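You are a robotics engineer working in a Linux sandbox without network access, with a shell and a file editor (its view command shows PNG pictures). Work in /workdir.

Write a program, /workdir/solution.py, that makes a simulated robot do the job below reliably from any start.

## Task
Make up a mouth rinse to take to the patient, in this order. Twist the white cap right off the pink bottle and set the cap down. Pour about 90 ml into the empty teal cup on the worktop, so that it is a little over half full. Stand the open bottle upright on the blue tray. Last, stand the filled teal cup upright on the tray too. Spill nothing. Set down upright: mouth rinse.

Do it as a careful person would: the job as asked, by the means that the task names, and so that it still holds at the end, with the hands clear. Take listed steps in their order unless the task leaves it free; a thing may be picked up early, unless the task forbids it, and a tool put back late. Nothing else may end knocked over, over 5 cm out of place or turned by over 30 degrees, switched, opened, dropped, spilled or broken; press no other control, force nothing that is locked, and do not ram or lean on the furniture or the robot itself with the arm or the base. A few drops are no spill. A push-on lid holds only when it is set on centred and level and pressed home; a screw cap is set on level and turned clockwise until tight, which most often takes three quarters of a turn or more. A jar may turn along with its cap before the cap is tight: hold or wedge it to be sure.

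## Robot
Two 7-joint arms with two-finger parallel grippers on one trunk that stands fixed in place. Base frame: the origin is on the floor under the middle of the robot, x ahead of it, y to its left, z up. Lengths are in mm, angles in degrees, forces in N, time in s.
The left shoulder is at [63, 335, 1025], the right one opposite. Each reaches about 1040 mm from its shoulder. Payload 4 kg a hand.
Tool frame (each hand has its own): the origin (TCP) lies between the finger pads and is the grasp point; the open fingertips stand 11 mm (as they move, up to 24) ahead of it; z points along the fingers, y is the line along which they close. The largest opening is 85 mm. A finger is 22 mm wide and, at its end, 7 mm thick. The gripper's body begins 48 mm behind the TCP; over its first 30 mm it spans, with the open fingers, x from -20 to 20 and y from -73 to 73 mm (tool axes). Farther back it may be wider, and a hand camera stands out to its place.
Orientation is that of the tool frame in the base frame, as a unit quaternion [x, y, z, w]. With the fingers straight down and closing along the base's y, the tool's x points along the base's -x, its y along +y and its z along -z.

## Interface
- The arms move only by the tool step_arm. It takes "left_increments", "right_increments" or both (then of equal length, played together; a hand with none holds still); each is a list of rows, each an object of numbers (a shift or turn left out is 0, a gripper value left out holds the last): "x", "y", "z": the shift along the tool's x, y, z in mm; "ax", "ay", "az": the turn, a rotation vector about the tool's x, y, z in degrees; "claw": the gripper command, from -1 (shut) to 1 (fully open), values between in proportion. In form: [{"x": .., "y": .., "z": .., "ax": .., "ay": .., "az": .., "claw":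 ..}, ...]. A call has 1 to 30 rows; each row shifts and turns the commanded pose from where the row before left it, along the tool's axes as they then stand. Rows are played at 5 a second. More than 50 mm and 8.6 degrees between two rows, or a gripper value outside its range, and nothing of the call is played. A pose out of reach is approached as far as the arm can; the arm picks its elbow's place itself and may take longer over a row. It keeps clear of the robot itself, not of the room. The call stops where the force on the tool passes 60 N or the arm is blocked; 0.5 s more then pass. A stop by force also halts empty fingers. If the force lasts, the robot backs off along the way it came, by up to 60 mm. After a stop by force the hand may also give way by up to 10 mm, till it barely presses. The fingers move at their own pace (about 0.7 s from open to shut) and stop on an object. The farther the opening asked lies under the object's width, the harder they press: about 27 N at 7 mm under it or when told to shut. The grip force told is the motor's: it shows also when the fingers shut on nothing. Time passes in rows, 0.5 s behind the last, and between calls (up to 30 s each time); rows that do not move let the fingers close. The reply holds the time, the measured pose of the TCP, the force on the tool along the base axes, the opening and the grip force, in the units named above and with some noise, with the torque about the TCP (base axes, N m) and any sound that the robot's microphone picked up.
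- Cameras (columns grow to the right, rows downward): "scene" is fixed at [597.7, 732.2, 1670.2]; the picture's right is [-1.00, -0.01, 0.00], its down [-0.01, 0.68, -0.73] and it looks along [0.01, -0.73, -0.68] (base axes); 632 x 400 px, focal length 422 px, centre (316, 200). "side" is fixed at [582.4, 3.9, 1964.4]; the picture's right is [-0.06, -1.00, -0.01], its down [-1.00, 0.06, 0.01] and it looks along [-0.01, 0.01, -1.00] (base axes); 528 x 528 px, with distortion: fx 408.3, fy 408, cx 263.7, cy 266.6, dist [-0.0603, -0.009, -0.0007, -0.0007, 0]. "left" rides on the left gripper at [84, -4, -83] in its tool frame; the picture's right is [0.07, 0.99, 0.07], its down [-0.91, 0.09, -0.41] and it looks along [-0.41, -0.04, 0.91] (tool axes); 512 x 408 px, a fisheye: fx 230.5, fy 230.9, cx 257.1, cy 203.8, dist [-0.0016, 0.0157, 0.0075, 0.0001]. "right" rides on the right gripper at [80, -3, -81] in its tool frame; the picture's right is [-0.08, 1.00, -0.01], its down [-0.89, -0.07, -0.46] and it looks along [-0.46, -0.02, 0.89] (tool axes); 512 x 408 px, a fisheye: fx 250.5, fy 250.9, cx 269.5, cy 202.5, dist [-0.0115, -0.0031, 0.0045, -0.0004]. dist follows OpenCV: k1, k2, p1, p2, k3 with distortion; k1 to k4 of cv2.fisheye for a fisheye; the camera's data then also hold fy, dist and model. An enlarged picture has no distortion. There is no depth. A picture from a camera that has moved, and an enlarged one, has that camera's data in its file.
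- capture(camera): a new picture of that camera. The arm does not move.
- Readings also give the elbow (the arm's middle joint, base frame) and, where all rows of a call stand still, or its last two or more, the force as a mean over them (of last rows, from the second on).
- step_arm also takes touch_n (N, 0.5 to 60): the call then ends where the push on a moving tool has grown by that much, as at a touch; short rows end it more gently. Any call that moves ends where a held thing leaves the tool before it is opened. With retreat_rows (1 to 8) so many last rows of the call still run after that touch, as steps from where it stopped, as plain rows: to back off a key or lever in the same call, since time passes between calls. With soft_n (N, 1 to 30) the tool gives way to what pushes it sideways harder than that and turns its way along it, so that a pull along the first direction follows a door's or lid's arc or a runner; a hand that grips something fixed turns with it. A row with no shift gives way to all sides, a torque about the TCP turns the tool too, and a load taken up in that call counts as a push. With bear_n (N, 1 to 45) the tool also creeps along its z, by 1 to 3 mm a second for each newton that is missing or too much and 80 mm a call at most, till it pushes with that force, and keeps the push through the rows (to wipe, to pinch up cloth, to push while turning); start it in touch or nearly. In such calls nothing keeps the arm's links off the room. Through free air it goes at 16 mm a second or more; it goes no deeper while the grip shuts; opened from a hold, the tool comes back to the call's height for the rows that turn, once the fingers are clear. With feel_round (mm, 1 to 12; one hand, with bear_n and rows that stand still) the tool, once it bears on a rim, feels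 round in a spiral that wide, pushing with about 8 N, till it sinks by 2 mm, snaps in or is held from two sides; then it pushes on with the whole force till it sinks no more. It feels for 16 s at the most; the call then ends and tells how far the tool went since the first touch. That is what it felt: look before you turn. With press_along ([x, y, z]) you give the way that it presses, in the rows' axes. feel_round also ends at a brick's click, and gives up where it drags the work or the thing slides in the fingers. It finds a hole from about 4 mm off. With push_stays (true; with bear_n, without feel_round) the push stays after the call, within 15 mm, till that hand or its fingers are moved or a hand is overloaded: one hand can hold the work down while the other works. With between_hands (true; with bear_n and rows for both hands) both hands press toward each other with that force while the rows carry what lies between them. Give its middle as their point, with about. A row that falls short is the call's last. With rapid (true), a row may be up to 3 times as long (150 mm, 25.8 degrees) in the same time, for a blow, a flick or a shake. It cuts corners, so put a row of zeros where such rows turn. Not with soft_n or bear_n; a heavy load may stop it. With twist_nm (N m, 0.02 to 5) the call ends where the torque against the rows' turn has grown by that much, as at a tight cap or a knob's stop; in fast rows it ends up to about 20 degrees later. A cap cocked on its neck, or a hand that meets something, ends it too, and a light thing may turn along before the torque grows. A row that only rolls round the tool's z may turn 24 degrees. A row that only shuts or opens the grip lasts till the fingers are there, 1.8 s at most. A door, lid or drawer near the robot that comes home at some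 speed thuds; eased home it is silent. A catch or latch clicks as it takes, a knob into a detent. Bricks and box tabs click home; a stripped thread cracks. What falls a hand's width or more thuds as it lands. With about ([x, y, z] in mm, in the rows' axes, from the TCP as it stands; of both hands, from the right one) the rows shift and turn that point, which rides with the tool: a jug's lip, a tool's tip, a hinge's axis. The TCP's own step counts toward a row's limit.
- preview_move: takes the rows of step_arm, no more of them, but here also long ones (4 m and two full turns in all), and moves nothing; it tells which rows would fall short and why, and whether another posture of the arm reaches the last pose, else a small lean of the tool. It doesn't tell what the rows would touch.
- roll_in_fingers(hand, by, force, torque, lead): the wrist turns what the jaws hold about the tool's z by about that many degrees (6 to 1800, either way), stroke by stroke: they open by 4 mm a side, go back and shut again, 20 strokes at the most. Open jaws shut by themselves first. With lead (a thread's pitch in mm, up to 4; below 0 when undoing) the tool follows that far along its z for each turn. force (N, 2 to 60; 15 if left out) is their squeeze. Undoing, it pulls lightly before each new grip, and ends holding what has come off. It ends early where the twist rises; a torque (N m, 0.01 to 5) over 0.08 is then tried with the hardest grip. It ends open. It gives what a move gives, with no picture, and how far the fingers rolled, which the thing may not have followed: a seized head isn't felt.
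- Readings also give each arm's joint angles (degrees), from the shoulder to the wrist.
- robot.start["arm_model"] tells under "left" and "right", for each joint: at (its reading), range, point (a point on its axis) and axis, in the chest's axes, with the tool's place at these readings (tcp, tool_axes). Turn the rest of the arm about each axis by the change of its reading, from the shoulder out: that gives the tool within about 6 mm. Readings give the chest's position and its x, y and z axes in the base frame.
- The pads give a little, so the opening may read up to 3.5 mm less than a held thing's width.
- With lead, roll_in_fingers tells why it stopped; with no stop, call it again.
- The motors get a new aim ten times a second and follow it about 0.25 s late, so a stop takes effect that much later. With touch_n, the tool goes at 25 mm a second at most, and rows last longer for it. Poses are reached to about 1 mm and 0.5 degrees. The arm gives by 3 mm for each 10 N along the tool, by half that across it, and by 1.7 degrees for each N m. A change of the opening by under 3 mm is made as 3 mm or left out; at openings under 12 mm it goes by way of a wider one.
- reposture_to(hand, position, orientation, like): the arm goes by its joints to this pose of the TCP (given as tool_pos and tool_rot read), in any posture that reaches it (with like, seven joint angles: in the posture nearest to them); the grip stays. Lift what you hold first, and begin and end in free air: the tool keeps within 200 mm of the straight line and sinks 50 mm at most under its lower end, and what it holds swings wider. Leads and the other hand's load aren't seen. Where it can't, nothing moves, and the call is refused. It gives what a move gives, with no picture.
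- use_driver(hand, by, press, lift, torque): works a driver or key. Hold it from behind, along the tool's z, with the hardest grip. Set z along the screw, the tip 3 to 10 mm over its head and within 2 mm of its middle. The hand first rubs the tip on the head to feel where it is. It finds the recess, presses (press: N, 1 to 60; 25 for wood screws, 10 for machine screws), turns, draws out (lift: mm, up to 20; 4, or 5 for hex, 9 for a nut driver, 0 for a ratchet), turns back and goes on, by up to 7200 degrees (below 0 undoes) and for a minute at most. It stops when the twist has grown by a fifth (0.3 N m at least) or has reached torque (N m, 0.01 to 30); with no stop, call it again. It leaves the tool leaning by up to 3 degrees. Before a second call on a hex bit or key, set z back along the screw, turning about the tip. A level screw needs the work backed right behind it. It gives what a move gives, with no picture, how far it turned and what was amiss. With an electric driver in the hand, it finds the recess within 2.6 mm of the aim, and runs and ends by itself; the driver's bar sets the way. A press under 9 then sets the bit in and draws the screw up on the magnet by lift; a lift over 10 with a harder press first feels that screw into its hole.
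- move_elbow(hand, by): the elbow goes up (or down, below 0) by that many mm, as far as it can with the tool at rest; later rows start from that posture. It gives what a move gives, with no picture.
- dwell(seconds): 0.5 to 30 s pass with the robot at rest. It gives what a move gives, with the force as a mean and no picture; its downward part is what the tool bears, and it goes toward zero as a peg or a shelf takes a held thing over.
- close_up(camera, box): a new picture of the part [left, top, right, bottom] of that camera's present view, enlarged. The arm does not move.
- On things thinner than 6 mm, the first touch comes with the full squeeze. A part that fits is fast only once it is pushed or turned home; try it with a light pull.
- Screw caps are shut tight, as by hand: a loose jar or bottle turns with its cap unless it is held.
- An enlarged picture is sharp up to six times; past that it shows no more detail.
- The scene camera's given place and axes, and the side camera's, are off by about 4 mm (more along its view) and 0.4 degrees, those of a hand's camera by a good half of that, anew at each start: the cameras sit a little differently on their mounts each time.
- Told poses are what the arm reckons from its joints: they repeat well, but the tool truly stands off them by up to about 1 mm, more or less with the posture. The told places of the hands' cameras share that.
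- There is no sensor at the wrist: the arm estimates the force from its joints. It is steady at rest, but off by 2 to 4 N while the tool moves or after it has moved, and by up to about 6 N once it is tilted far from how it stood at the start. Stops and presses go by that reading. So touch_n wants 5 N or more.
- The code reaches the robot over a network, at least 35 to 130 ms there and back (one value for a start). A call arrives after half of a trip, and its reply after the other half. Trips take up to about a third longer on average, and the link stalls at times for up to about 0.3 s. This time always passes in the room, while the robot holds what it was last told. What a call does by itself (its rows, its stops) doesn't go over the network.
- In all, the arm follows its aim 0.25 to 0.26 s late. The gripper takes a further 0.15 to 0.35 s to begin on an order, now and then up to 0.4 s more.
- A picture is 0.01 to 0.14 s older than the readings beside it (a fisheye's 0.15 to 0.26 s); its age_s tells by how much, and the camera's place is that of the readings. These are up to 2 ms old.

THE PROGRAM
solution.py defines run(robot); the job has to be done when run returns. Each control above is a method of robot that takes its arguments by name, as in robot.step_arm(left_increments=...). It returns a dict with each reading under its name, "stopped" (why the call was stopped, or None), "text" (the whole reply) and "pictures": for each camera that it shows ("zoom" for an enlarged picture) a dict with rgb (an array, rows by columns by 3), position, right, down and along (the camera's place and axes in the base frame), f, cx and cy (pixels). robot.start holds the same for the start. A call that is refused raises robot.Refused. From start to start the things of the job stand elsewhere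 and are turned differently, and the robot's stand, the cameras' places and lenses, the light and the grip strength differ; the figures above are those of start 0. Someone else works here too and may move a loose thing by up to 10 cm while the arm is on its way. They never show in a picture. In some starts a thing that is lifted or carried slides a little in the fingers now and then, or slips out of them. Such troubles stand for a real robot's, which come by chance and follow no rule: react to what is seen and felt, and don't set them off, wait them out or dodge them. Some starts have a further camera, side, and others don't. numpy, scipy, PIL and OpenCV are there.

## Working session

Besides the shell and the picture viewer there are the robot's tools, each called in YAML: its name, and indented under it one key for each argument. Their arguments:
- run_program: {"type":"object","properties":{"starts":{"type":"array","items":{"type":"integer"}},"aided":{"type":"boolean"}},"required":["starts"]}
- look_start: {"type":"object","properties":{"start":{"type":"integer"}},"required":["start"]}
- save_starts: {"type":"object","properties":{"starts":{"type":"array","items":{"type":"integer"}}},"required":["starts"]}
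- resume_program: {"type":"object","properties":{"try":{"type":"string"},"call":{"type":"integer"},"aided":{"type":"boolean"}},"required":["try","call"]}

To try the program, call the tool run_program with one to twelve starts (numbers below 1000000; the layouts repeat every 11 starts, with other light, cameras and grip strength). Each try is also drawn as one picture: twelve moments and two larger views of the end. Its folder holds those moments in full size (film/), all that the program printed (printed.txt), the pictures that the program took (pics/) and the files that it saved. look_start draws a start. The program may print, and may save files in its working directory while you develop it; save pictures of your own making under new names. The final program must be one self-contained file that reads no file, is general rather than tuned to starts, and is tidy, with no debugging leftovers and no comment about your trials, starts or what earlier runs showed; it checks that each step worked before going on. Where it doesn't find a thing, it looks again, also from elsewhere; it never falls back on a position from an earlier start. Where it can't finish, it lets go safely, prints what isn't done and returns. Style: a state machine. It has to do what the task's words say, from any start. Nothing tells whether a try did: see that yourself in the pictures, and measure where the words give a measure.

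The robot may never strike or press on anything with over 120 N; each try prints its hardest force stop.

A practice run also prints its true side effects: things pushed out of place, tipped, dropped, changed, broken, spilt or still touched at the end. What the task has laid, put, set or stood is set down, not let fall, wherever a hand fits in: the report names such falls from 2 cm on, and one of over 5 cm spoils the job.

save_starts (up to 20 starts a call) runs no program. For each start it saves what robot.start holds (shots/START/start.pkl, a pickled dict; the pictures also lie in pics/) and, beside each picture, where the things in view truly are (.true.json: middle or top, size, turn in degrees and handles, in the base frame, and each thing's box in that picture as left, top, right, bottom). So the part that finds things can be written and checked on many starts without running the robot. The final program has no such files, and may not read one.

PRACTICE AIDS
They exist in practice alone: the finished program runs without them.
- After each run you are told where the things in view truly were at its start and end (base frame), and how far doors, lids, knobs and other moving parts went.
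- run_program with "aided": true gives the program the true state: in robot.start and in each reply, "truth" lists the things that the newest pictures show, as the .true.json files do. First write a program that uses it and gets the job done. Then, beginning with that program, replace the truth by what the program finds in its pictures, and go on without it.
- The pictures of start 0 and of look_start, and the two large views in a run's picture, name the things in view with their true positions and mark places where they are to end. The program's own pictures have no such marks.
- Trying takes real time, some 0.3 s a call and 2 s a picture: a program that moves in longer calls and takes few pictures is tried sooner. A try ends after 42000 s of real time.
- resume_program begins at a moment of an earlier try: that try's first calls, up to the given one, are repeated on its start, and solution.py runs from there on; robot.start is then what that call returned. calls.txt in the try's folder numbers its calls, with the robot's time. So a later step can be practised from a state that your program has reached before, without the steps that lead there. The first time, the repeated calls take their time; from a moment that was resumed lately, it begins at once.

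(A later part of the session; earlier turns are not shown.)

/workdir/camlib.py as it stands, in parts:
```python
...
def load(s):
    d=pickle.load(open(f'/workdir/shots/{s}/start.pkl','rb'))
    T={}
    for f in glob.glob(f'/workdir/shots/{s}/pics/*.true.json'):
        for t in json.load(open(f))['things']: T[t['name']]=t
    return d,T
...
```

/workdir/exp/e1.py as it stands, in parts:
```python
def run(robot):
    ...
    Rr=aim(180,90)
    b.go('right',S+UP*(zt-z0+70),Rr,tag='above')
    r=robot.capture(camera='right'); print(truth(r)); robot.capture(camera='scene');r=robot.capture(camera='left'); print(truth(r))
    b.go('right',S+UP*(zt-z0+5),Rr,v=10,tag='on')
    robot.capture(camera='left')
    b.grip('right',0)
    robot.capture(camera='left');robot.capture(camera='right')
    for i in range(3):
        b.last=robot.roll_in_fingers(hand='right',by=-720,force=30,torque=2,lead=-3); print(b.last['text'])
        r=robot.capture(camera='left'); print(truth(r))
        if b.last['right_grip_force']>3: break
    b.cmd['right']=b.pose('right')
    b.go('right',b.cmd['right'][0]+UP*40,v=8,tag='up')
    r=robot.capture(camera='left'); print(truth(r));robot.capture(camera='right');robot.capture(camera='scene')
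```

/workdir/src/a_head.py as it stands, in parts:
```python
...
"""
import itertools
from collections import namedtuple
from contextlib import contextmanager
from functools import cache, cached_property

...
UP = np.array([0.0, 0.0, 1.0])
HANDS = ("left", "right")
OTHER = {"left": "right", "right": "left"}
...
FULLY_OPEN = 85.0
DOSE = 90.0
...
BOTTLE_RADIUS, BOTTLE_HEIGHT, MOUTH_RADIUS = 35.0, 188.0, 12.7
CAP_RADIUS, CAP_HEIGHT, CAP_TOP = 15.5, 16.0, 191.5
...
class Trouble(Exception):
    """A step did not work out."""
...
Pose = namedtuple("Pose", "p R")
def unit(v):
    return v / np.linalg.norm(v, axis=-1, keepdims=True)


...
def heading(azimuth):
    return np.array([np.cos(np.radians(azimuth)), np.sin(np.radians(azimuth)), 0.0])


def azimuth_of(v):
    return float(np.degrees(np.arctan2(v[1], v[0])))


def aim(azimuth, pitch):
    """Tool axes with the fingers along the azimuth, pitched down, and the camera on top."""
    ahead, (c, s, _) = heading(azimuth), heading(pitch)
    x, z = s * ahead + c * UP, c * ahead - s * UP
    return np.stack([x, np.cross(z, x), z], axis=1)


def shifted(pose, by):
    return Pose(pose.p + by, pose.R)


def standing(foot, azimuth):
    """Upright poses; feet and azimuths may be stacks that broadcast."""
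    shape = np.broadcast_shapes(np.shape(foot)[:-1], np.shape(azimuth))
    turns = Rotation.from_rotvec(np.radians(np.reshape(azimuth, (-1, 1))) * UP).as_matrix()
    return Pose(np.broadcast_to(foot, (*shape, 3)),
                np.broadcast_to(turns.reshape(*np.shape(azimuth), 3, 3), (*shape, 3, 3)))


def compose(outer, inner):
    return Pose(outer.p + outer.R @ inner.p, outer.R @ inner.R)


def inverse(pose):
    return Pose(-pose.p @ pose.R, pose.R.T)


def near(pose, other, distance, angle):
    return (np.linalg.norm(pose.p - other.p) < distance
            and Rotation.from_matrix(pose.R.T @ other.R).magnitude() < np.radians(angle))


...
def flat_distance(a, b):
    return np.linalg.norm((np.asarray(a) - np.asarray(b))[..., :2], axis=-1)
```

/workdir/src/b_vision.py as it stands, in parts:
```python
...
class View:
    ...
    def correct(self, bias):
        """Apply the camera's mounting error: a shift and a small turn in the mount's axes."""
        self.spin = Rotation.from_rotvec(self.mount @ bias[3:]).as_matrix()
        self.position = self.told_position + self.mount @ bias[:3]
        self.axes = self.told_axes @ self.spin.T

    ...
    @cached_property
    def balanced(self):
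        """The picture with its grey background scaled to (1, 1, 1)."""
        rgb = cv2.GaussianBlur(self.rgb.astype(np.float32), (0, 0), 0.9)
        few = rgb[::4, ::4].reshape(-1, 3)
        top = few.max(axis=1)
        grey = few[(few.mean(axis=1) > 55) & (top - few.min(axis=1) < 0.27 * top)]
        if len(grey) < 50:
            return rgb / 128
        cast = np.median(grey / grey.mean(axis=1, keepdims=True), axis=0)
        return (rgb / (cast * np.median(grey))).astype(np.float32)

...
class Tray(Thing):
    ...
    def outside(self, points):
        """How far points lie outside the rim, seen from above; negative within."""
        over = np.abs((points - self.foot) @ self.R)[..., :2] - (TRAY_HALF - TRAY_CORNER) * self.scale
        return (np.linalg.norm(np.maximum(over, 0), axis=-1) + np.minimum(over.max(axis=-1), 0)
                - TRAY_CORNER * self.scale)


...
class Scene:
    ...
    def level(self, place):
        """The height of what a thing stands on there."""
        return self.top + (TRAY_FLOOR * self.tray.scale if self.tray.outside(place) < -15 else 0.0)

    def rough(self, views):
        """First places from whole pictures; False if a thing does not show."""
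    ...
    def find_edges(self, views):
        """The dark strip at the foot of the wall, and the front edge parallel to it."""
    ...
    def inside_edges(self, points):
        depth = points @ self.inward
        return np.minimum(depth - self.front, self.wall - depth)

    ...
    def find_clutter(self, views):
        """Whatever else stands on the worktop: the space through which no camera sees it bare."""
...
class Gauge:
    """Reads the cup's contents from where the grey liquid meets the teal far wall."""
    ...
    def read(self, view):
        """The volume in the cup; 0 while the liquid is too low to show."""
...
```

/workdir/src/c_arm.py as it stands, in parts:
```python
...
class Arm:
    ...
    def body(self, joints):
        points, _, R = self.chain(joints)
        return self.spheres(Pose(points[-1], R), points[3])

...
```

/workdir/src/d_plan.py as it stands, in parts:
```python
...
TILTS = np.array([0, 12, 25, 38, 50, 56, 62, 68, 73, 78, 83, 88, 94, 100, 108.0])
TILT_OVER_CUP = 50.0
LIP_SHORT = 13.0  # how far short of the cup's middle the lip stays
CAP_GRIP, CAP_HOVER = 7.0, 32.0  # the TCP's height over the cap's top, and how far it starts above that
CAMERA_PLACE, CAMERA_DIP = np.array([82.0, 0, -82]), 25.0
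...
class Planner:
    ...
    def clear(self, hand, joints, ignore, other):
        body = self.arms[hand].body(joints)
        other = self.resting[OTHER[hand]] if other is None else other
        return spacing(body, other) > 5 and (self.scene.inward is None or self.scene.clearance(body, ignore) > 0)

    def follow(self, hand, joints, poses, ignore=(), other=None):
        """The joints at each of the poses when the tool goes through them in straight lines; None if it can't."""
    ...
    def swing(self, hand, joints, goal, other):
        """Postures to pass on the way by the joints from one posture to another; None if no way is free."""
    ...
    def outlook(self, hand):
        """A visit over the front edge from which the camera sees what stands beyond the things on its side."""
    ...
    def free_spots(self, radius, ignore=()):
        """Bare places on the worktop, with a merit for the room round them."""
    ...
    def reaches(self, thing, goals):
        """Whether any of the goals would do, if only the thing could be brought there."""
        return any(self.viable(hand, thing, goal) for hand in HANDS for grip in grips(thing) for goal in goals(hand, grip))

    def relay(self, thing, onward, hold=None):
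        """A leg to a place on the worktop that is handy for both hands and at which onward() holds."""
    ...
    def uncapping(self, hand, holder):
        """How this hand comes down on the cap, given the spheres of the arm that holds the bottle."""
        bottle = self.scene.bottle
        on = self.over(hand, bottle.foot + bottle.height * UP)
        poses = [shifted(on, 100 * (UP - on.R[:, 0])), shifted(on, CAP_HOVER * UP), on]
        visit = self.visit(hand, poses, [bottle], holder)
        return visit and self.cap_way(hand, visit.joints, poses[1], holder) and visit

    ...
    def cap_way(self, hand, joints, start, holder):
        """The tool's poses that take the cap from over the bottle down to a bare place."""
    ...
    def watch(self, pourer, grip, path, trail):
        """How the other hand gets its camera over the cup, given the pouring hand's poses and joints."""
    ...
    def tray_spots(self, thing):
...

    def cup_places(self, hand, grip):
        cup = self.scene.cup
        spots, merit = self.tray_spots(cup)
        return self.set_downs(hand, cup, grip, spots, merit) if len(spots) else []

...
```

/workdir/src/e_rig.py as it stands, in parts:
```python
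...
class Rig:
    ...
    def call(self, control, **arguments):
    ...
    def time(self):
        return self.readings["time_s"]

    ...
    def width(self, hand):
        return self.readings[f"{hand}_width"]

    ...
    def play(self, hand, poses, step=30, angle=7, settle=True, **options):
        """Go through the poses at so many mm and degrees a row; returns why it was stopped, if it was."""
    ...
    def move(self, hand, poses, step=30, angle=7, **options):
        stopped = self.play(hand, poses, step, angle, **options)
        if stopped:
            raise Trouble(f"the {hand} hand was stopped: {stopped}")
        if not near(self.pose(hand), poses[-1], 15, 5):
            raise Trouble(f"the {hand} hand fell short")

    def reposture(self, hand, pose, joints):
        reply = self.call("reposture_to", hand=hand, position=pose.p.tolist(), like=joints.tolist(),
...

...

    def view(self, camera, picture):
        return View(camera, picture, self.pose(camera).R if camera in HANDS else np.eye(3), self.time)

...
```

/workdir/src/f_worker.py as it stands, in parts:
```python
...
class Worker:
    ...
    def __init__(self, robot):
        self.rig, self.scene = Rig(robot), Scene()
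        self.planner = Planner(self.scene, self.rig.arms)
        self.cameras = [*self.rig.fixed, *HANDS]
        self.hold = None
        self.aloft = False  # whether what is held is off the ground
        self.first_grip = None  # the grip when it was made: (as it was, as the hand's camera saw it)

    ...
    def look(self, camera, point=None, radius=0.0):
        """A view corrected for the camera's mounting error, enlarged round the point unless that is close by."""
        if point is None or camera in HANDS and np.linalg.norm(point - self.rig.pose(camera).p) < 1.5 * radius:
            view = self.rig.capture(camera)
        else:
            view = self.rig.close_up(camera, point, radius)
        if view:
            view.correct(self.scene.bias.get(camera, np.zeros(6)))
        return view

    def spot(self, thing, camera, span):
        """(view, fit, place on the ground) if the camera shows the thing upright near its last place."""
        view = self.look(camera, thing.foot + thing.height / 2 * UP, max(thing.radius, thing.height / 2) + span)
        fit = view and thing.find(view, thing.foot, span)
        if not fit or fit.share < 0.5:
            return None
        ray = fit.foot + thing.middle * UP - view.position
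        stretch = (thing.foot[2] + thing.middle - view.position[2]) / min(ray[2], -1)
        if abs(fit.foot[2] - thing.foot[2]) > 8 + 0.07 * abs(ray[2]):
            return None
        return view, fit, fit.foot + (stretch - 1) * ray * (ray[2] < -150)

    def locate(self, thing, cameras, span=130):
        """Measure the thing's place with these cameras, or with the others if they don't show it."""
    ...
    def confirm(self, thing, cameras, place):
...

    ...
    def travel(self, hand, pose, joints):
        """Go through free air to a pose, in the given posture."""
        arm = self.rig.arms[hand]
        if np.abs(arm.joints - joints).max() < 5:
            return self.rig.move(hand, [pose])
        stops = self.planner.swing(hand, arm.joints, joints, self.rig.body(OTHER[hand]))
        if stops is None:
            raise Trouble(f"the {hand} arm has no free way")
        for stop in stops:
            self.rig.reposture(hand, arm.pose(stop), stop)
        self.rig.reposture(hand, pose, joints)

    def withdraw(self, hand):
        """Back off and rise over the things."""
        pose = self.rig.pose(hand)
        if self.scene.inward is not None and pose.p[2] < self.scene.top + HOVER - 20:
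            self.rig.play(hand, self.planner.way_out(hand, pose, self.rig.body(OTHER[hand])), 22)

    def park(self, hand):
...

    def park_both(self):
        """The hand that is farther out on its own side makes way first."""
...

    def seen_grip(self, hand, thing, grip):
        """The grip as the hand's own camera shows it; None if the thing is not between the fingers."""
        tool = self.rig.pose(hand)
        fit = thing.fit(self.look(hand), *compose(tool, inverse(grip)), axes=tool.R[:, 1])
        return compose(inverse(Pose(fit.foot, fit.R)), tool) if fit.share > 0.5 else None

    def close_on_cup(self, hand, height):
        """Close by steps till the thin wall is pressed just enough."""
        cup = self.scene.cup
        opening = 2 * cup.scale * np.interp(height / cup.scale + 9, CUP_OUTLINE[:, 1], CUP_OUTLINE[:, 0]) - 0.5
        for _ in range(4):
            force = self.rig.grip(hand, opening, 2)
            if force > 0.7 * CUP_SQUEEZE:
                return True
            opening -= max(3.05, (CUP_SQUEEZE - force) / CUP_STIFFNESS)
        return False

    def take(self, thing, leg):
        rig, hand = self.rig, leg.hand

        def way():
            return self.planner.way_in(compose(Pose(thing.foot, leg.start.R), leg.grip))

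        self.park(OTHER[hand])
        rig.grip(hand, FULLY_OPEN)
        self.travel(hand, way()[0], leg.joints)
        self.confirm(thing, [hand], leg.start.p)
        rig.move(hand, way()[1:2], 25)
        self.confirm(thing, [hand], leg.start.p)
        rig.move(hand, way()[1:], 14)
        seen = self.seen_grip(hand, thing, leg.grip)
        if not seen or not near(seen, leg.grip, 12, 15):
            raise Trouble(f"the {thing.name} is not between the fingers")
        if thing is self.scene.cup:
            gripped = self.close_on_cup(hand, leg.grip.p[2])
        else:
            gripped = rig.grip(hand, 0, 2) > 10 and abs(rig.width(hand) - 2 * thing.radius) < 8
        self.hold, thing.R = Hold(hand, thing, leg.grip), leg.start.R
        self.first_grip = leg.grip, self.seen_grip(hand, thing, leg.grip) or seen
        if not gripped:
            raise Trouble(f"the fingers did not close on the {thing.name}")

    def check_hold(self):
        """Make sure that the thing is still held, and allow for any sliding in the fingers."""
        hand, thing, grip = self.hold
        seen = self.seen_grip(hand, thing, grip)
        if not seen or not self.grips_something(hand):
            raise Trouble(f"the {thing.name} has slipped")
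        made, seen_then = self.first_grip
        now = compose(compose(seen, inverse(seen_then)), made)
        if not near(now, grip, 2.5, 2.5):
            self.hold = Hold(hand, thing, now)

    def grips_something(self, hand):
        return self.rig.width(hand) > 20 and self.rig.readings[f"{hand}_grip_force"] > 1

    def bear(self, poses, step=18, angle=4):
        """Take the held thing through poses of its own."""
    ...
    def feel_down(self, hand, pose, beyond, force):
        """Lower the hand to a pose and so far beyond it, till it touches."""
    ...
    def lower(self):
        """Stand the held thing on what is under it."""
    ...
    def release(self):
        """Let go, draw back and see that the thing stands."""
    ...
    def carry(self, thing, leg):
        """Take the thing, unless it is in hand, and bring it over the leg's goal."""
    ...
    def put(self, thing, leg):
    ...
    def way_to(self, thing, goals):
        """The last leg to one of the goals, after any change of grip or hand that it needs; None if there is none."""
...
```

```bash
cd /workdir && cat > src/g_job.py <<'E'

# ---------------------------------------------------------------- the job

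State = Enum("State", "SURVEY STAND_BOTTLE UNCAP LAY_CAP OFFER MOVE_CUP POUR BOTTLE_TO_TRAY CUP_TO_TRAY INSPECT DONE")
RETRY_FROM = {State.UNCAP: State.STAND_BOTTLE, State.LAY_CAP: State.STAND_BOTTLE, State.POUR: State.OFFER}
ATTEMPTS = 6
FLOW, FLOW_LAG, DOSE_SLACK = 15.0, 0.65, 8.0  # ml/s that make a steady stream; s for which it runs on; ml


class Job(Worker):
    """The state machine: each state has a method of its name, which returns the next state."""

    def __init__(self, robot):
        super().__init__(robot)
        self.cap_hand = None  # the hand that has the cap
        self.cap_off = False
        self.poured = 0.0

    def run(self):
        state, visits = State.SURVEY, Counter()
        while state is not State.DONE and visits[state] < ATTEMPTS:
            visits[state] += 1
            try:
                state = getattr(self, state.name.lower())()
            except Trouble as trouble:
                print(f"{state.name}: {trouble}")
                self.let_go()
                state = RETRY_FROM.get(state, state)
        self.let_go()
        undone = self.undone()
        print("Not done: " + "; ".join(undone) if undone else f"Done, with {self.poured:.0f} ml in the cup.")

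    def undone(self):
        checks = {"twisting the cap off": self.cap_off,
                  "setting the cap down": self.scene.cap is not None,
                  f"pouring {DOSE:.0f} ml (the cup holds {self.poured:.0f})": abs(self.poured - DOSE) < 1.5 * DOSE_SLACK,
                  "standing the bottle on the tray": self.on_tray(self.scene.bottle),
                  "standing the cup on the tray": self.on_tray(self.scene.cup)}
        return [step for step, done in checks.items() if not done]

    def on_tray(self, thing):
        return thing.foot is not None and self.scene.tray.outside(thing.foot) < -thing.radius

    def let_go(self):
        """Set down whatever is held and clear the hands, as far as that can be done."""
        for step in (self.free_cap_hand, self.free_holding_hand, self.park_both, self.park_both):
            try:
                step()
            except Trouble as trouble:
                print(f"Letting go: {trouble}")

    def free_cap_hand(self):
        if self.cap_hand:
            self.lay_cap()

    def free_holding_hand(self):
        if not self.hold:
            return
        hand, thing, _ = self.hold
        try:
            if self.aloft:
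                self.check_hold()
                self.bear([self.planner.refuge(thing)], 10)
                self.lower()
        finally:
            self.withdraw(OTHER[hand])
            self.release()

    # -- states

    def survey(self):
        """Find the three things, the worktop and whatever else stands on it."""
        scene, planner = self.scene, self.planner
        self.park_both()
        views = [self.look(camera) for camera in self.cameras]
        for azimuth in (35, -35):
            if scene.rough(views):
                break
            for hand in HANDS:
                visit = planner.visit(hand, [Pose(planner.rest[hand].p, aim(azimuth, 52))])
                if visit:
                    self.travel(hand, visit.poses[0], visit.joints)
                    views.append(self.look(hand))
        else:
            if not scene.rough(views):
                raise Trouble("bottle, cup and tray are not all to be seen")
        for thing in scene.things:
            self.locate(thing, self.cameras, 60)
        scene.find_edges(self.corrected(views))
        for hand in HANDS:
            visit = planner.outlook(hand)
            if visit:
                self.travel(hand, visit.poses[0], visit.joints)
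                views.append(self.look(hand))
        scene.find_clutter(self.corrected(views))
        return State.STAND_BOTTLE

    def stand_bottle(self):
        """Hold the bottle standing where the other hand reaches its cap."""
        if self.cap_off:
            return State.OFFER
        leg = self.way_to(self.scene.bottle, self.planner.stations)
        if not leg:
            raise Trouble("there is no way to get both hands to the bottle")
        self.carry(self.scene.bottle, leg)
        if self.aloft:
            self.lower()
        return State.UNCAP

    def uncap(self):
        rig, hand = self.rig, OTHER[self.hold.hand]
        visit = self.planner.uncapping(hand, rig.body(self.hold.hand))
        if not visit:
            raise Trouble("the cap is out of reach")
        self.travel(hand, visit.poses[0], visit.joints)
        rig.grip(hand, 2 * CAP_RADIUS + 24)
        rig.move(hand, visit.poses[1:2], 20)
        rig.move(hand, visit.poses[2:], 8)
        rig.grip(hand, 0)
        if not self.grips_something(hand):
            raise Trouble("the fingers found no cap")
        if rig.width(hand) < self.scene.bottle.scale * (MOUTH_RADIUS + CAP_RADIUS) - 1:
            self.cap_off = True
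            raise Trouble("the cap is no longer on the neck")
        for _ in range(3):
            reply = rig.call("roll_in_fingers", hand=hand, by=-720, force=30, torque=2.5, lead=-3)
            if "come off" in reply["text"]:
                break
        else:
            raise Trouble("the cap does not come off")
        rig.move(hand, [Pose(visit.poses[1].p, rig.pose(hand).R)], 5, touch_n=14)
        if not self.grips_something(hand):
            raise Trouble("the cap did not come along")
        self.cap_hand = hand
        return State.LAY_CAP

    def lay_cap(self):
        rig, hand = self.rig, self.cap_hand
        try:
            way = self.planner.cap_way(hand, rig.arms[hand].joints, rig.pose(hand), rig.body(OTHER[hand]))
            if not way:
                raise Trouble("there is no place for the cap")
            rig.move(hand, [way[0], shifted(way[1], 14 * UP)], 25)
            if not self.grips_something(hand) or not self.feel_down(hand, way[1], 14, 6):
                raise Trouble("the cap did not get to the worktop")
            rig.grip(hand, 2 * CAP_RADIUS + 24, 2)
        finally:
            self.cap_hand = hand if self.grips_something(hand) else None
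        self.scene.cap, self.cap_off = way[1].p, True
        rig.move(hand, way[:1], 25)
        self.park(hand)
        return State.OFFER

    def offer(self):
        """Bring the open bottle beside the cup."""
        leg = self.way_to(self.scene.bottle, self.planner.pourings)
        if not leg:
            return State.MOVE_CUP
        self.carry(self.scene.bottle, leg)
        return State.POUR

    def move_cup(self):
        """Stand the cup where there is room to pour into it."""
        self.let_go()
        leg = self.planner.relay(self.scene.cup, lambda: self.planner.reaches(self.scene.bottle, self.planner.pourings))
        if not leg:
            raise Trouble("there is no room to pour")
        self.put(self.scene.cup, leg)
        return State.OFFER

    def pour(self):
        """One hand tilts the bottle while the other one's camera watches the level."""
        rig, cup = self.rig, self.scene.cup
        hand, bottle, _ = self.hold
        watcher, place, azimuth = OTHER[hand], cup.foot, azimuth_of(bottle.R[:, 0])
        side = np.sign((cup.foot - bottle.foot) @ heading(azimuth - 90))

        def tilted(tilts):
            return list(map(Pose, *self.planner.tilted(azimuth, side, np.array(tilts, float), self.hold.grip)[0]))

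        path = [compose(pose, self.hold.grip) for pose in tilted(TILTS)]
        trail = self.planner.follow(hand, rig.arms[hand].joints, path, [bottle])
        visit = trail and self.planner.watch(hand, self.hold.grip, path, trail)
        if not visit:
            raise Trouble("the pour can't be watched from here")
        self.travel(watcher, visit.poses[0], visit.joints)
        self.confirm(cup, [watcher], place)
        rig.move(watcher, visit.poses[1:], 25)
        self.confirm(cup, self.cameras, place)
        self.check_hold()
        approach = TILTS[TILTS <= TILT_OVER_CUP]
        try:
            self.bear(tilted(approach), 12, 3)
            self.check_hold()
            self.fill(watcher, tilted)
        finally:
            self.bear(tilted([0, *TILTS[TILTS < self.tilt()]][::-1]), 14, 4)
        if self.poured < DOSE - 1.5 * DOSE_SLACK:
            raise Trouble("too little has been poured")
        self.park(watcher)
        return State.BOTTLE_TO_TRAY

    def tilt(self):
        upright = compose(self.rig.pose(self.hold.hand), inverse(self.hold.grip)).R[2, 2]
        return float(np.degrees(np.arccos(min(upright, 1))))

    def fill(self, watcher, tilted):
        """Pour, let the liquid settle, and top it up if it falls short."""
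        cup = self.scene.cup

        def picture():
            return self.look(watcher, cup.foot + 0.7 * cup.height * UP, 62)

        view = picture()
        fit = view and cup.fit(view, cup.foot, cup.R)
        if not fit or fit.share < 0.5 or flat_distance(fit.foot, cup.foot) > 10:
            raise Trouble("the cup does not show under the bottle")
        gauge, tilt = Gauge(cup, view, fit.foot), TILT_OVER_CUP
        self.poured = gauge.read(view)
        for _ in range(4):
            if self.poured > DOSE - DOSE_SLACK:
                break
            tilt = self.stream(lambda: gauge.read(picture()), tilted, tilt)
            self.rig.call("dwell", seconds=4)
            self.poured = gauge.read(picture())

    def stream(self, volume, tilted, tilt):
        """Tilt on, keeping a steady stream, and tip back when what is on its way makes up the dose."""
        hand, _, grip = self.hold
        times, volumes, step = [self.rig.time], [self.poured], 1.5

        def tip(*tilts):
            self.rig.move(hand, [compose(pose, grip) for pose in tilted(tilts)], 25, 6, settle=False)

        while tilt < TILTS[-1]:
            tilt += step
            tip(tilt)
            times.append(self.rig.time)
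            volumes.append(volume())
            if volumes[-1] < max(volumes[0] + 2, 12):
                continue
            flow, now = np.polyfit(np.subtract(times[-3:], times[-1]), volumes[-3:], 1)
            wait = (DOSE - now) / np.clip(flow, 0.5 * FLOW, 1.7 * FLOW) - FLOW_LAG
            if wait < times[-1] - times[-2]:
                time.sleep(max(wait, 0))
                break
            step = np.clip(0.8 + 0.08 * (FLOW - flow), 0.2, 1.5)
        tip(tilt - 5, tilt - 10, tilt - 14)
        return tilt - 14

    def bottle_to_tray(self):
        self.to_tray(self.scene.bottle, self.planner.bottle_places)
        return State.CUP_TO_TRAY

    def cup_to_tray(self):
        self.to_tray(self.scene.cup, self.planner.cup_places)
        return State.INSPECT

    def to_tray(self, thing, goals):
        if self.hold or not self.on_tray(thing):
            leg = self.way_to(thing, goals)
            if not leg:
                raise Trouble(f"there is no way to bring the {thing.name} to the tray")
            self.put(thing, leg)
        if not self.on_tray(thing):
            raise Trouble(f"the {thing.name} does not stand on the tray")

    def inspect(self):
        """With the hands clear, see that bottle and cup stand upright on the tray."""
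        self.park_both()
        for thing in (self.scene.bottle, self.scene.cup):
            self.locate(thing, ["scene"])
        return State.DONE if self.on_tray(self.scene.bottle) and self.on_tray(self.scene.cup) else State.BOTTLE_TO_TRAY


def run(robot):
    Job(robot).run()
E
python - <<'E'
s=open('/workdir/src/a_head.py').read()
s=s.replace("import itertools\nfrom collections import namedtuple","import itertools\nimport time\nfrom collections import Counter, namedtuple").replace("from functools","from enum import Enum\nfrom functools")
open('/workdir/src/a_head.py','w').write(s)
s=open('/workdir/src/f_worker.py').read()
s=s.replace('''        if view:
            view.correct(self.scene.bias.get(camera, np.zeros(6)))
        return view
''','''        return view and self.corrected([view])[0]

    def corrected(self, views):
        for view in views:
            view.correct(self.scene.bias.get(view.camera, np.zeros(6)))
        return views
''')
s=s.replace('''        """Back off and rise over the things."""
        pose = self.rig.pose(hand)
''','''        """Open, back off and rise over the things."""
        pose = self.rig.pose(hand)
        if self.rig.width(hand) < FULLY_OPEN - 5:
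            self.rig.grip(hand, FULLY_OPEN, 2)
''')
s=s.replace('''        self.rig.reposture(hand, pose, joints)

''','''        self.rig.reposture(hand, pose, joints)
        self.rig.move(hand, [pose])

''').replace('''        if np.abs(arm.joints - joints).max() < 5:
            return self.rig.move(hand, [pose])
        stops = self.planner.swing(hand, arm.joints, joints, self.rig.body(OTHER[hand]))
        if stops is None:
            raise Trouble(f"the {hand} arm has no free way")
        for stop in stops:
            self.rig.reposture(hand, arm.pose(stop), stop)
        self.rig.reposture(hand, pose, joints)
''','''        if np.abs(arm.joints - joints).max() > 5:
            stops = self.planner.swing(hand, arm.joints, joints, self.rig.body(OTHER[hand]))
            if stops is None:
                raise Trouble(f"the {hand} arm has no free way")
            for stop in stops:
                self.rig.reposture(hand, arm.pose(stop), stop)
            self.rig.reposture(hand, pose, joints)
''')
open('/workdir/src/f_worker.py','w').write(s)
s=open('/workdir/src/d_plan.py').read()
s=s.replace('''    def cup_places(self''','''    def refuge(self, thing):
        """The thing upright over the nearest place where it can stand."""
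        scene, place = self.scene, thing.foot
        if abs(scene.tray.outside(place) + 4) < thing.radius + 10 or scene.inside_edges(place) < thing.radius:
            spots = np.vstack([self.free_spots(thing.radius, [thing])[0], self.tray_spots(thing)[0]])
            place = spots[np.argmin(flat_distance(spots, place))]
        return standing(np.array([*place[:2], thing.foot[2]]), azimuth_of(thing.R[:, 0]))

    def cup_places(self''').replace("CAP_GRIP, CAP_HOVER = 7.0","CAP_GRIP, CAP_HOVER = 8.0")
open('/workdir/src/d_plan.py','w').write(s)
E
cat > dev.py <<'E'


# ================= DEV TAIL =================
import pickle, functools, traceback
_J={}; _REC=[]
def _f(x):
    if isinstance(x,Pose): return '(%.0f,%.0f,%.0f|%.0f)'%(*x.p,azimuth_of(x.R[:,0]))
    return str(x)
def _log(*a): print('[%5.1f #%d]'%(_J['j'].rig.time,_J.get('n',0)),*a)
def _truth(thing):
    n={'tray':'instrument tray','bottle':'mouth rinse bottle','cup':'rinse cup'}[thing.name]
    c=[t for t in _J.get('truth',{}).values() if t['name']==n]
    return min(c,key=lambda t:flat_distance(t['centre'],thing.foot)+1e3*(t['n']<_J['n']-4)) if c else None
def _wrap(cls,name,after=None,before=None):
    f=getattr(cls,name)
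    @functools.wraps(f)
    def g(self,*a,**k):
        if before: before(self,*a,**k)
        r=f(self,*a,**k)
        if after: after(self,r,*a,**k)
        return r
    setattr(cls,name,g)
def _call(self,r,control,**k):
    _J['n']=_J.get('n',0)+1
    for i,t in enumerate(r.get('truth') or []): _J.setdefault('truth',{})[t['name'],sum(u['name']==t['name'] for u in r['truth'][:i])]=dict(t,n=_J['n'])
    if r.get('stopped') and 'as much as was asked' not in r['stopped']: _log('STOP',control,r['stopped'])
    if control=='roll_in_fingers': _log('roll',r['text'].split('\n')[-3:],[r[h+'_ft_force'] for h in HANDS])
    for l in r['text'].split('\n'):
        if 'sound' in l or 'heard' in l: _log('SOUND',l)
_wrap(Rig,'call',_call)
def _view(self,v,camera,point=None,radius=0):
    if v is not None and (_J.get('state')=='survey' and point is None): _REC.append(('survey',v.camera,v.rgb,{k:getattr(v,k) for k in('mount','told_position','told_axes','focal','centre','model','dist','size')}))
_wrap(Worker,'look',_view)
for _s in State:
    if _s is not State.DONE: _wrap(Job,_s.name.lower(),before=lambda self,n=_s.name.lower():(_J.update(state=n),_log('==',n)))
def _located(self,r,thing,cameras,span=0):
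    t=_truth(thing); s=''
    if t: s='err %s foot %.1f top %.1f tilt %s'%((thing.foot-t['centre'])[:2].round(1),thing.foot[2]-t['foot_top_z'][0],thing.foot[2]+(BOTTLE_HEIGHT*thing.scale if thing.name=='bottle' else thing.height)-t['foot_top_z'][1],t.get('tilt'))
    _log(' loc',thing.name,thing.foot.round(1),'s%.3f'%thing.scale,_J.pop('sh',''),s)
_wrap(Worker,'locate',_located,lambda *a,**k:_J.pop('sh',0))
def _spot(self,r,thing,camera,span): _J['sh']=_J.get('sh','')+'%s:%s '%(camera[:2],'%.2f'%r[1].share if r else '-')
_wrap(Worker,'spot',_spot)
_wrap(Worker,'carry',before=lambda self,thing,leg:_log(' leg',thing.name,leg.hand,'h%d'%leg.grip.p[2],*map(_f,leg.route),'>',_f(leg.goal.pose)))
def _gs(g): return 'None' if g is None else '%s p%.1f'%(g.p.round(1),np.degrees(np.arcsin(-g.R[2,2])))
_wrap(Thing,'fit',lambda self,r,*a,**k:_J.update(fit=r))
def _seen(self,r,hand,thing,grip):
    t=_truth(thing); p=compose(self.rig.pose(hand),inverse(grip)); s=''
    if t: s='believed-true %s z %.1f tilt %s'%((p.p+p.R[:,2]*thing.height/2-t['centre'])[:2].round(1),p.p[2]-t['foot_top_z'][0],t.get('tilt'))
    _log('  seen',_gs(r),'sh%.2f'%_J['fit'].share,'had',_gs(grip),'w',self.rig.width(hand),self.rig.readings[hand+'_grip_force'],s)
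_wrap(Worker,'seen_grip',_seen)
_wrap(Worker,'feel_down',lambda self,r,hand,pose,*a:_log('  touch',r,'dz %.1f'%(self.rig.pose(hand).p[2]-pose.p[2]),self.rig.readings[hand+'_ft_force']))
_wrap(Gauge,'read',lambda self,r,v:_J.setdefault('pour',[]).append((round(_J['j'].tilt(),1),round(r))))
def _filled(self,*a):
    p=_J.pop('pour'); i=next((i for i,x in enumerate(p) if x[1]),0); _log(' pour',' '.join('%s:%s'%x for x in p[max(i-1,0):]))
_wrap(Job,'fill',_filled)
def _surveyed(self,r):
    sc=self.scene
    pickle.dump(dict(views=_REC,start={k:v for k,v in self.rig.robot.start.items() if k!='pictures'},scene={k:getattr(sc,k) for k in('top','inward','front','wall','bias')},things=[(t.foot,t.R,t.scale) for t in sc.things]),open('survey.pkl','wb'))
_wrap(Job,'survey',_surveyed)
def run(robot):
    _J.clear(); _REC.clear(); _J['j']=Job(robot); t0=time.process_time()
    try: _J['j'].run()
    except Exception: print(traceback.format_exc())
    _log('end cpu %.0f'%(time.process_time()-t0))
E
cat > mk.sh <<'E'
#!/bin/bash
# mk.sh [dev]: builds solution.py; with "dev" the debug tail is appended and prints go to log.txt in the run folder
cd /workdir; python - "$@" <<'P'
import glob,sys
s='\n\n\n'.join(open(f).read().strip('\n') for f in sorted(glob.glob('src/*.py')))+'\n'
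for extra in sys.argv[1:]: s+=open(extra+'.py').read()
open('solution.py','w').write(s); compile(s,'solution.py','exec'); print(s.count('\n'),'lines')
P
E
chmod +x mk.sh; sed -i "s|^def _log(\*a): print(\(.*\))$|def _log(*a): print(\1,file=open('log.txt','a'))|" dev.py; grep -n "^def _log" dev.py; ./mk.sh dev
```

```text
9:def _log(*a): print('[%5.1f #%d]'%(_J['j'].rig.time,_J.get('n',0)),*a,file=open('log.txt','a'))
1729 lines
```

run_program:
  starts: [9]
  aided: true

```text
start 9: the program ran to its end; ended at 577 s after 223 calls; force stops 0; side effects: none; picture: runs/011_start9/film.png
truly, at the start (base frame, mm): mouth rinse bottle middle [756.0, -6.0, 954.0], turned -51.0 degrees; rinse cup middle [743.0, -335.0, 900.0], turned 34.0 degrees; instrument tray middle [777.0, 395.0, 869.0], turned -26.0 degrees; lid middle [756.0, -6.0, 1043.0], turned -51.0 degrees
truly, at the end (base frame, mm): mouth rinse bottle middle [631.0, -167.0, 954.0], turned -54.0 degrees; rinse cup middle [743.0, -335.0, 900.0], turned 34.0 degrees; instrument tray middle [777.0, 395.0, 869.0], turned -26.0 degrees; lid middle [631.0, -167.0, 1046.0], turned -66.0 degrees
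truly, parts that move: surgical motor test button slides from 0 (shut) to 3 (open) mm: -0 at the start, -0 to -0 on the way, -0 at the end; deep cabinet top drawer slides from 0 (shut) to 360 (open) mm: 0 at the start, 0 to 0 on the way, 0 at the end
LAY_CAP: there is no place for the cap
Letting go: there is no place for the cap
UNCAP: the cap does not come off
Letting go: there is no place for the cap
UNCAP: the cap does not come off
UNCAP: the cap does not come off
UNCAP: the cap does not come off
UNCAP: the cap does not come off
Not done: twisting the cap off; setting the cap down; pouring 90 ml (the cup holds 0); standing the bottle on the tray; standing the cup on the tray
```

```bash
cd /workdir && head -50 runs/011_start9/log.txt | cut -c1-220; wc -l src/*.py
```

```text
[  0.0 #0] == survey
[ 13.4 #12]  loc tray [774.9 391.5 860.8] s1.007 sc:0.97 si:0.99 le:0.99 ri:1.00  err [-2.1 -3.5] foot 0.8 top 0.9 tilt 0
[ 13.4 #16]  loc bottle [754.8  -6.6 858.6] s1.007 sc:0.86 si:0.64 le:0.88 ri:0.94  err [-1.2 -0.6] foot -1.4 top -0.2 tilt 0
[ 13.4 #20]  loc cup [ 741.8 -333.4  858.1] s1.013 sc:0.93 si:0.86 le:1.00 ri:0.85  err [-1.2  1.6] foot -1.9 top -0.2 tilt 0
[ 24.0 #26] == stand_bottle
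[ 24.0 #29]  leg bottle left h80 (755,-5,872|-30) (630,-170,872|-40) > (630,-170,858|-40)
[ 37.0 #35]  loc bottle [755.8  -5.3 858.2] s1.006 le:0.52  err [-0.2  0.7] foot -1.8 top -0.7 tilt 0
[ 39.6 #37]  loc bottle [756.3  -5.  858.6] s1.005 le:0.90  err [0.3 1. ] foot -1.4 top -0.5 tilt 0
[ 42.0 #39]   seen [-7.2 -0.7 81.5] p18.6 sh0.86 had [ 0.   0.  80.4] p10.0 w 85.3 0.1 believed-true [1.1 0.6] z -1.6 tilt 0
[ 43.9 #41]   seen [ 0.2 -2.1 81.1] p7.5 sh0.91 had [ 0.   0.  80.4] p10.0 w 68.4 87.2 believed-true [-0.6  0.2] z -0.9 tilt 0
[ 45.2 #43]   seen [-0.8 -2.1 81.1] p9.4 sh0.92 had [ 0.   0.  80.4] p10.0 w 68.4 88.0 believed-true [ 0.3 -0.5] z -0.4 tilt 1
[ 48.5 #45]   seen [-0.8 -1.8 80.4] p9.3 sh0.94 had [ 0.   0.  80.4] p10.0 w 68.4 87.2 believed-true [ 0.  -0.3] z -0.7 tilt 0
[ 52.2 #49]   touch True dz 0.6 [1.6, -0.8, 0.9]
[ 52.2 #49] == uncap
[ 89.8 #56] STOP roll_in_fingers it has come off its thread and is still held
[ 89.8 #56] roll ['fingers rolled: -350.0', 'strokes: 3', 'stopped: it has come off its thread and is still held'] [[0.8, -0.8, 0.1], [1.5, -0.9, 1.9]]
[ 91.6 #57] == lay_cap
[ 91.6 #57] == lay_cap
[100.3 #62]  loc bottle [ 631.4 -169.6  858.6] s1.005 le:0.56  err [2.4 0.4] foot -1.4 top -0.5 tilt 0
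[115.2 #66] == stand_bottle
[115.2 #69]  leg bottle left h80 > (631,-170,859|-40)
[124.8 #73]  loc bottle [ 631.4 -169.4  858.6] s1.005 le:0.57  err [2.4 0.6] foot -1.4 top -0.5 tilt 0
[127.4 #75]  loc bottle [ 631.2 -169.4  858.4] s1.005 le:0.87  err [2.2 0.6] foot -1.6 top -0.6 tilt 0
[129.8 #77]   seen [ 3.   0.2 80.2] p6.6 sh1.00 had [ 0.   0.  80.4] p10.0 w 85.3 0.1 believed-true [3.  0.5] z -1.7 tilt 0
[131.9 #79]   seen [ 4.1 -1.8 80.5] p5.4 sh0.98 had [ 0.   0.  80.4] p10.0 w 67.9 86.6 believed-true [ 1.7 -1.1] z -1.4 tilt 1
[131.9 #79] == uncap
[157.4 #86] STOP roll_in_fingers the twist at the wrist rose to the torque asked for
[157.4 #86] roll ['fingers rolled: -12.0', 'strokes: 2', 'stopped: the twist at the wrist rose to the torque asked for'] [[1.5, -1.5, 1.5], [-1.8, -1.1, 0.2]]
[171.8 #87] STOP roll_in_fingers the twist at the wrist rose to the torque asked for
[171.8 #87] roll ['fingers rolled: -11.0', 'strokes: 2', 'stopped: the twist at the wrist rose to the torque asked for'] [[3.0, 0.1, 1.5], [-0.3, 1.2, 2.1]]
[186.0 #88] STOP roll_in_fingers the twist at the wrist rose to the torque asked for
[186.0 #88] roll ['fingers rolled: -11.0', 'strokes: 2', 'stopped: the twist at the wrist rose to the torque asked for'] [[-0.2, -1.9, 1.4], [0.3, 0.9, 0.8]]
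[186.0 #88] == lay_cap
[194.4 #93]  loc bottle [ 631.3 -169.4  858.4] s1.005 le:0.56  err [ 1.3 -0.4] foot -1.6 top -0.6 tilt 0
[207.1 #97] == stand_bottle
[207.1 #100]  leg bottle left h80 > (631,-169,858|-40)
[216.6 #104]  loc bottle [ 631.5 -169.3  858.4] s1.005 le:0.58  err [ 1.5 -0.3] foot -1.6 top -0.6 tilt 0
[219.2 #106]  loc bottle [ 631.6 -169.   858.2] s1.006 le:0.94  err [ 1.6 -0. ] foot -1.8 top -0.6 tilt 0
[221.6 #108]   seen [ 5.7 -0.9 80.8] p4.6 sh1.00 had [ 0.   0.  80.4] p10.0 w 85.3 0.0 believed-true [ 2.2 -0.7] z -1.4 tilt 0
[223.5 #110]   seen [ 2.9 -1.6 81.4] p7.1 sh1.00 had [ 0.   0.  80.4] p10.0 w 67.3 87.4 believed-true [ 1.4 -1.8] z -0.7 tilt 0
[223.5 #110] == uncap
[249.5 #117] STOP roll_in_fingers the twist at the wrist rose to the torque asked for
[249.5 #117] roll ['fingers rolled: -11.0', 'strokes: 2', 'stopped: the twist at the wrist rose to the torque asked for'] [[1.5, -0.3, 4.5], [0.9, 0.6, 1.9]]
[264.2 #118] STOP roll_in_fingers the twist at the wrist rose to the torque asked for
[264.2 #118] roll ['fingers rolled: -11.0', 'strokes: 2', 'stopped: the twist at the wrist rose to the torque asked for'] [[3.6, -1.4, 3.5], [0.4, 1.7, 2.0]]
[278.5 #119] STOP roll_in_fingers the twist at the wrist rose to the torque asked for
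[278.5 #119] roll ['fingers rolled: -11.0', 'strokes: 2', 'stopped: the twist at the wrist rose to the torque asked for'] [[2.2, -0.8, 3.2], [0.6, 0.0, 3.0]]
[287.1 #124]  loc bottle [ 631.6 -169.   858.2] s1.006 le:0.57  err [ 1.6 -1. ] foot -1.8 top -0.7 tilt 0
[299.9 #128] == stand_bottle
[299.9 #131]  leg bottle left h80 > (632,-169,858|-40)
  136 src/a_head.py
  427 src/b_vision.py
   82 src/c_arm.py
  415 src/d_plan.py
   88 src/e_rig.py
  235 src/f_worker.py
  277 src/g_job.py
 1660 total
```

View /workdir/runs/011_start9/film.png

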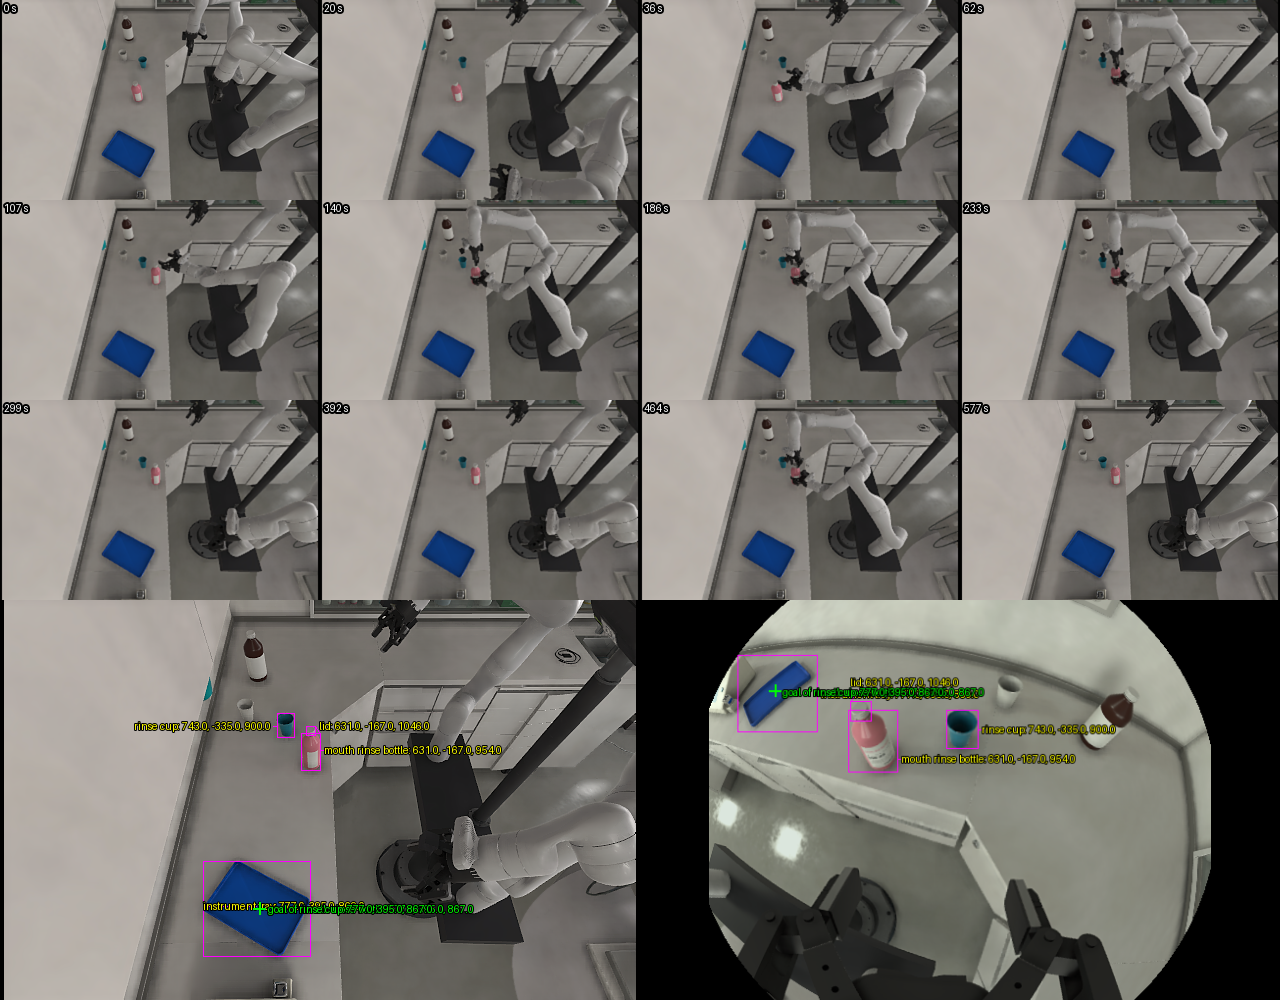

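```bash
cd /workdir && ls runs/011_start9/pics | head -24 | tr '\n' ' '; du -sh runs/011_start9; df -h . | tail -1
python - <<'E'
s=open('/workdir/dev.py').read()
s=s.replace('''    _J['n']=_J.get('n',0)+1
''','''    _J['n']=_J.get('n',0)+1
    _REC.append((control,k,_strip(r)))
''').replace('''def _call(self''','''def _strip(r): return {**r,'pictures':{c:{k:v for k,v in p.items() if k!='rgb'} for c,p in r.get('pictures',{}).items()}}
def _call(self''')
s=s.replace(s[s.index("def _view("):s.index("for _s in State")],"")
s=s.replace(s[s.index("def _surveyed"):s.index("def run(robot)")],"")
s+="    pickle.dump((robot.start,_REC),open('replies.pkl','wb'))\n"
open('/workdir/dev.py','w').write(s)

s=open('/workdir/src/f_worker.py').read()
old=s[s.index("    def seen_grip"):s.index("    def close_on_cup")]
new='''    def seen_grip(self, hand, thing, grip):
        """The grip as the hand's own camera shows it; None if the thing is not between the fingers."""
        tool = self.rig.pose(hand)
        fit = thing.fit(self.look(hand), *compose(tool, inverse(grip)))
        return compose(inverse(Pose(fit.foot, fit.R)), tool) if fit.share > 0.4 else None

    def seen_lean(self):
        """The grip with the lean between the pads that a camera from the side shows, if there is any."""
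        hand, thing, grip = self.hold
        tool = self.rig.pose(hand)
        foot, R = compose(tool, inverse(grip))
        sideways = {camera: abs(unit(tool.p - self.rig.eye(camera)) @ tool.R[:, 1]) for camera in self.cameras}
        for camera in sorted((camera for camera in self.cameras if sideways[camera] > 0.4), key=sideways.get, reverse=True):
            view = self.look(camera, tool.p, thing.height)
            fit = view and thing.fit(view, foot, R, axes=tool.R[:, 1])
            if fit and fit.share > 0.6:
                leaning = Pose(grip.p, fit.R.T @ tool.R)
                return grip if near(leaning, grip, 1, 3) else leaning
        return grip

'''
s=s.replace(old,new)
old=s[s.index("        seen = self.seen_grip(hand, thing, grip)\n        if not seen or not self.grips"):s.index("    def grips_something")]
new='''        seen = self.seen_grip(hand, thing, self.seen_lean())
        if not seen or not self.grips_something(hand):
            raise Trouble(f"the {thing.name} has slipped")
        now = Pose((seen.p + self.sight_error) * (1, 0, 1), seen.R)
        if not near(now, grip, 2, 1):
            self.hold = Hold(hand, thing, now)
            thing.foot, thing.R = compose(self.rig.pose(hand), inverse(now))

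'''
s=s.replace(old,new)
s=s.replace("self.first_grip = leg.grip, self.seen_grip(hand, thing, leg.grip) or seen","self.sight_error = leg.grip.p - (self.seen_grip(hand, thing, leg.grip) or seen).p")
s=s.replace("self.first_grip = None  # the grip when it was made: (as it was, as the hand's camera saw it)","self.sight_error = np.zeros(3)  # how far off the hand's camera showed the grip when it was made")
s=s.replace("if not fit or fit.share < 0.5:\n            return None","if not fit or fit.share < 0.42:\n            return None")
open('/workdir/src/f_worker.py','w').write(s)

s=open('/workdir/src/e_rig.py').read()
s=s.replace('''    def view(self''','''    def eye(self, camera):
        if camera in HANDS:
            return compose(self.pose(camera), Pose(CAMERA_PLACE, np.eye(3))).p
        return np.asarray(self.robot.start["pictures"][camera]["position"])

    def view(self''')
open('/workdir/src/e_rig.py','w').write(s)

s=open('/workdir/src/g_job.py').read()
old=s[s.index("        for _ in range(3):\n            reply = rig.call"):s.index("    def lay_cap")]
new='''        for _ in range(3):
            rig.call("roll_in_fingers", hand=hand, by=-720, force=30, torque=2.5, lead=-3)
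            rig.grip(hand, 0)
            rolled = rig.pose(hand)
            if not rig.play(hand, [Pose(visit.poses[1].p, rolled.R)], 4, touch_n=12) and self.grips_something(hand):
                self.cap_hand = hand
                rig.move(hand, visit.poses[1:2], 10, 8)
                return State.LAY_CAP
            rig.grip(hand, 2 * CAP_RADIUS + 24)
            rig.move(hand, [Pose(visit.poses[2].p, rolled.R)], 8)
        raise Trouble("the cap does not come off")

'''
s=s.replace(old,new)
open('/workdir/src/g_job.py','w').write(s)
s=open('/workdir/dev.py').read()
s=s.replace("_wrap(Thing,'fit',lambda self,r,*a,**k:_J.update(fit=r))","""def _fit(self,r,view,foot,R,axes=()):
    _J['fit']=r
    if len(axes) and self.name!='tray': _J['lean']=_J.get('lean','')+'%s:%.1f/%.2f '%(view.camera[:2],Rotation.from_matrix(r.R@R.T).as_rotvec(degrees=True)@axes,r.share)
_wrap(Thing,'fit',_fit)""").replace("self.rig.readings[hand+'_grip_force'],s)","self.rig.readings[hand+'_grip_force'],_J.pop('lean',''),s)")
open('/workdir/dev.py','w').write(s)
E
cat > replay.py <<'E'
"""replay(run, upto=None, cur=False) -> (job, namespace): re-runs a try offline from its replies.pkl up to a call"""
import pickle,glob,cv2,numpy as np
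class End(BaseException): pass
class Fake:
    class Refused(Exception): pass
    def __init__(s,run,upto):
        s.start,s.rec=pickle.load(open(f'{run}/replies.pkl','rb')); s.i=0; s.upto=upto or len(s.rec)
        n=sum(len(r['pictures']) for _,_,r in s.rec); s.files=sorted(glob.glob(f'{run}/pics/*.png'))[-n:]; s.k=0
    def __getattr__(s,name):
        def f(**k):
            if s.i>=s.upto: raise End()
            c,a,r=s.rec[s.i]
            if c!=name or a.get('camera')!=k.get('camera'): print('diverged at',s.i,c,name); raise End()
            s.i+=1
            for p in r['pictures'].values(): s.file=s.files[s.k]; p['rgb']=cv2.imread(s.file)[:,:,::-1].copy(); s.k+=1; s.pic=p
            return r
        return f
def source(): return '\n'.join(open(f).read() for f in sorted(glob.glob('/workdir/src/*.py')))
def replay(run,upto=None,cur=False):
    run=glob.glob(f'/workdir/runs/{run}')[0]; ns={}
    exec(open(f'{run}/solution.py').read().split('# ================= DEV')[0],ns)
    views=[]; look=ns['Worker'].look
    def spy(self,*a,**k):
        v=look(self,*a,**k)
        if v: v.file=self.rig.robot.file; v.call=self.rig.robot.i; views.append(v)
        return v
    ns['Worker'].look=spy; ns['views']=views
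    job=ns['Job'](Fake(run,upto))
    try: job.run()
    except End: pass
    if cur:  # go on with the present sources
        exec(source(),ns)
        for o in (job,job.rig,job.scene,job.planner,*job.scene.things,*job.rig.arms.values(),*views): o.__class__=ns[type(o).__name__]
        for v in views:
            v.masks={}
            for k in('balanced','hsv','black','lit'): v.__dict__.pop(k,None)
    return job,ns
E
./mk.sh dev
```

```text
000_left.json 000_left.png 000_right.json 000_right.png 000_scene.json 000_scene.png 000_side.json 000_side.png 007_scene.json 007_scene.png 008_side.json 008_side.png 009_left.json 009_left.png 010_right.json 010_right.png 011_zoom.json 011_zoom.png 012_zoom.json 012_zoom.png 013_zoom.json 013_zoom.png 014_zoom.json 014_zoom.png 30M	runs/011_start9
/dev/vda        252G  2.0G   80G   3% /
1747 lines
```

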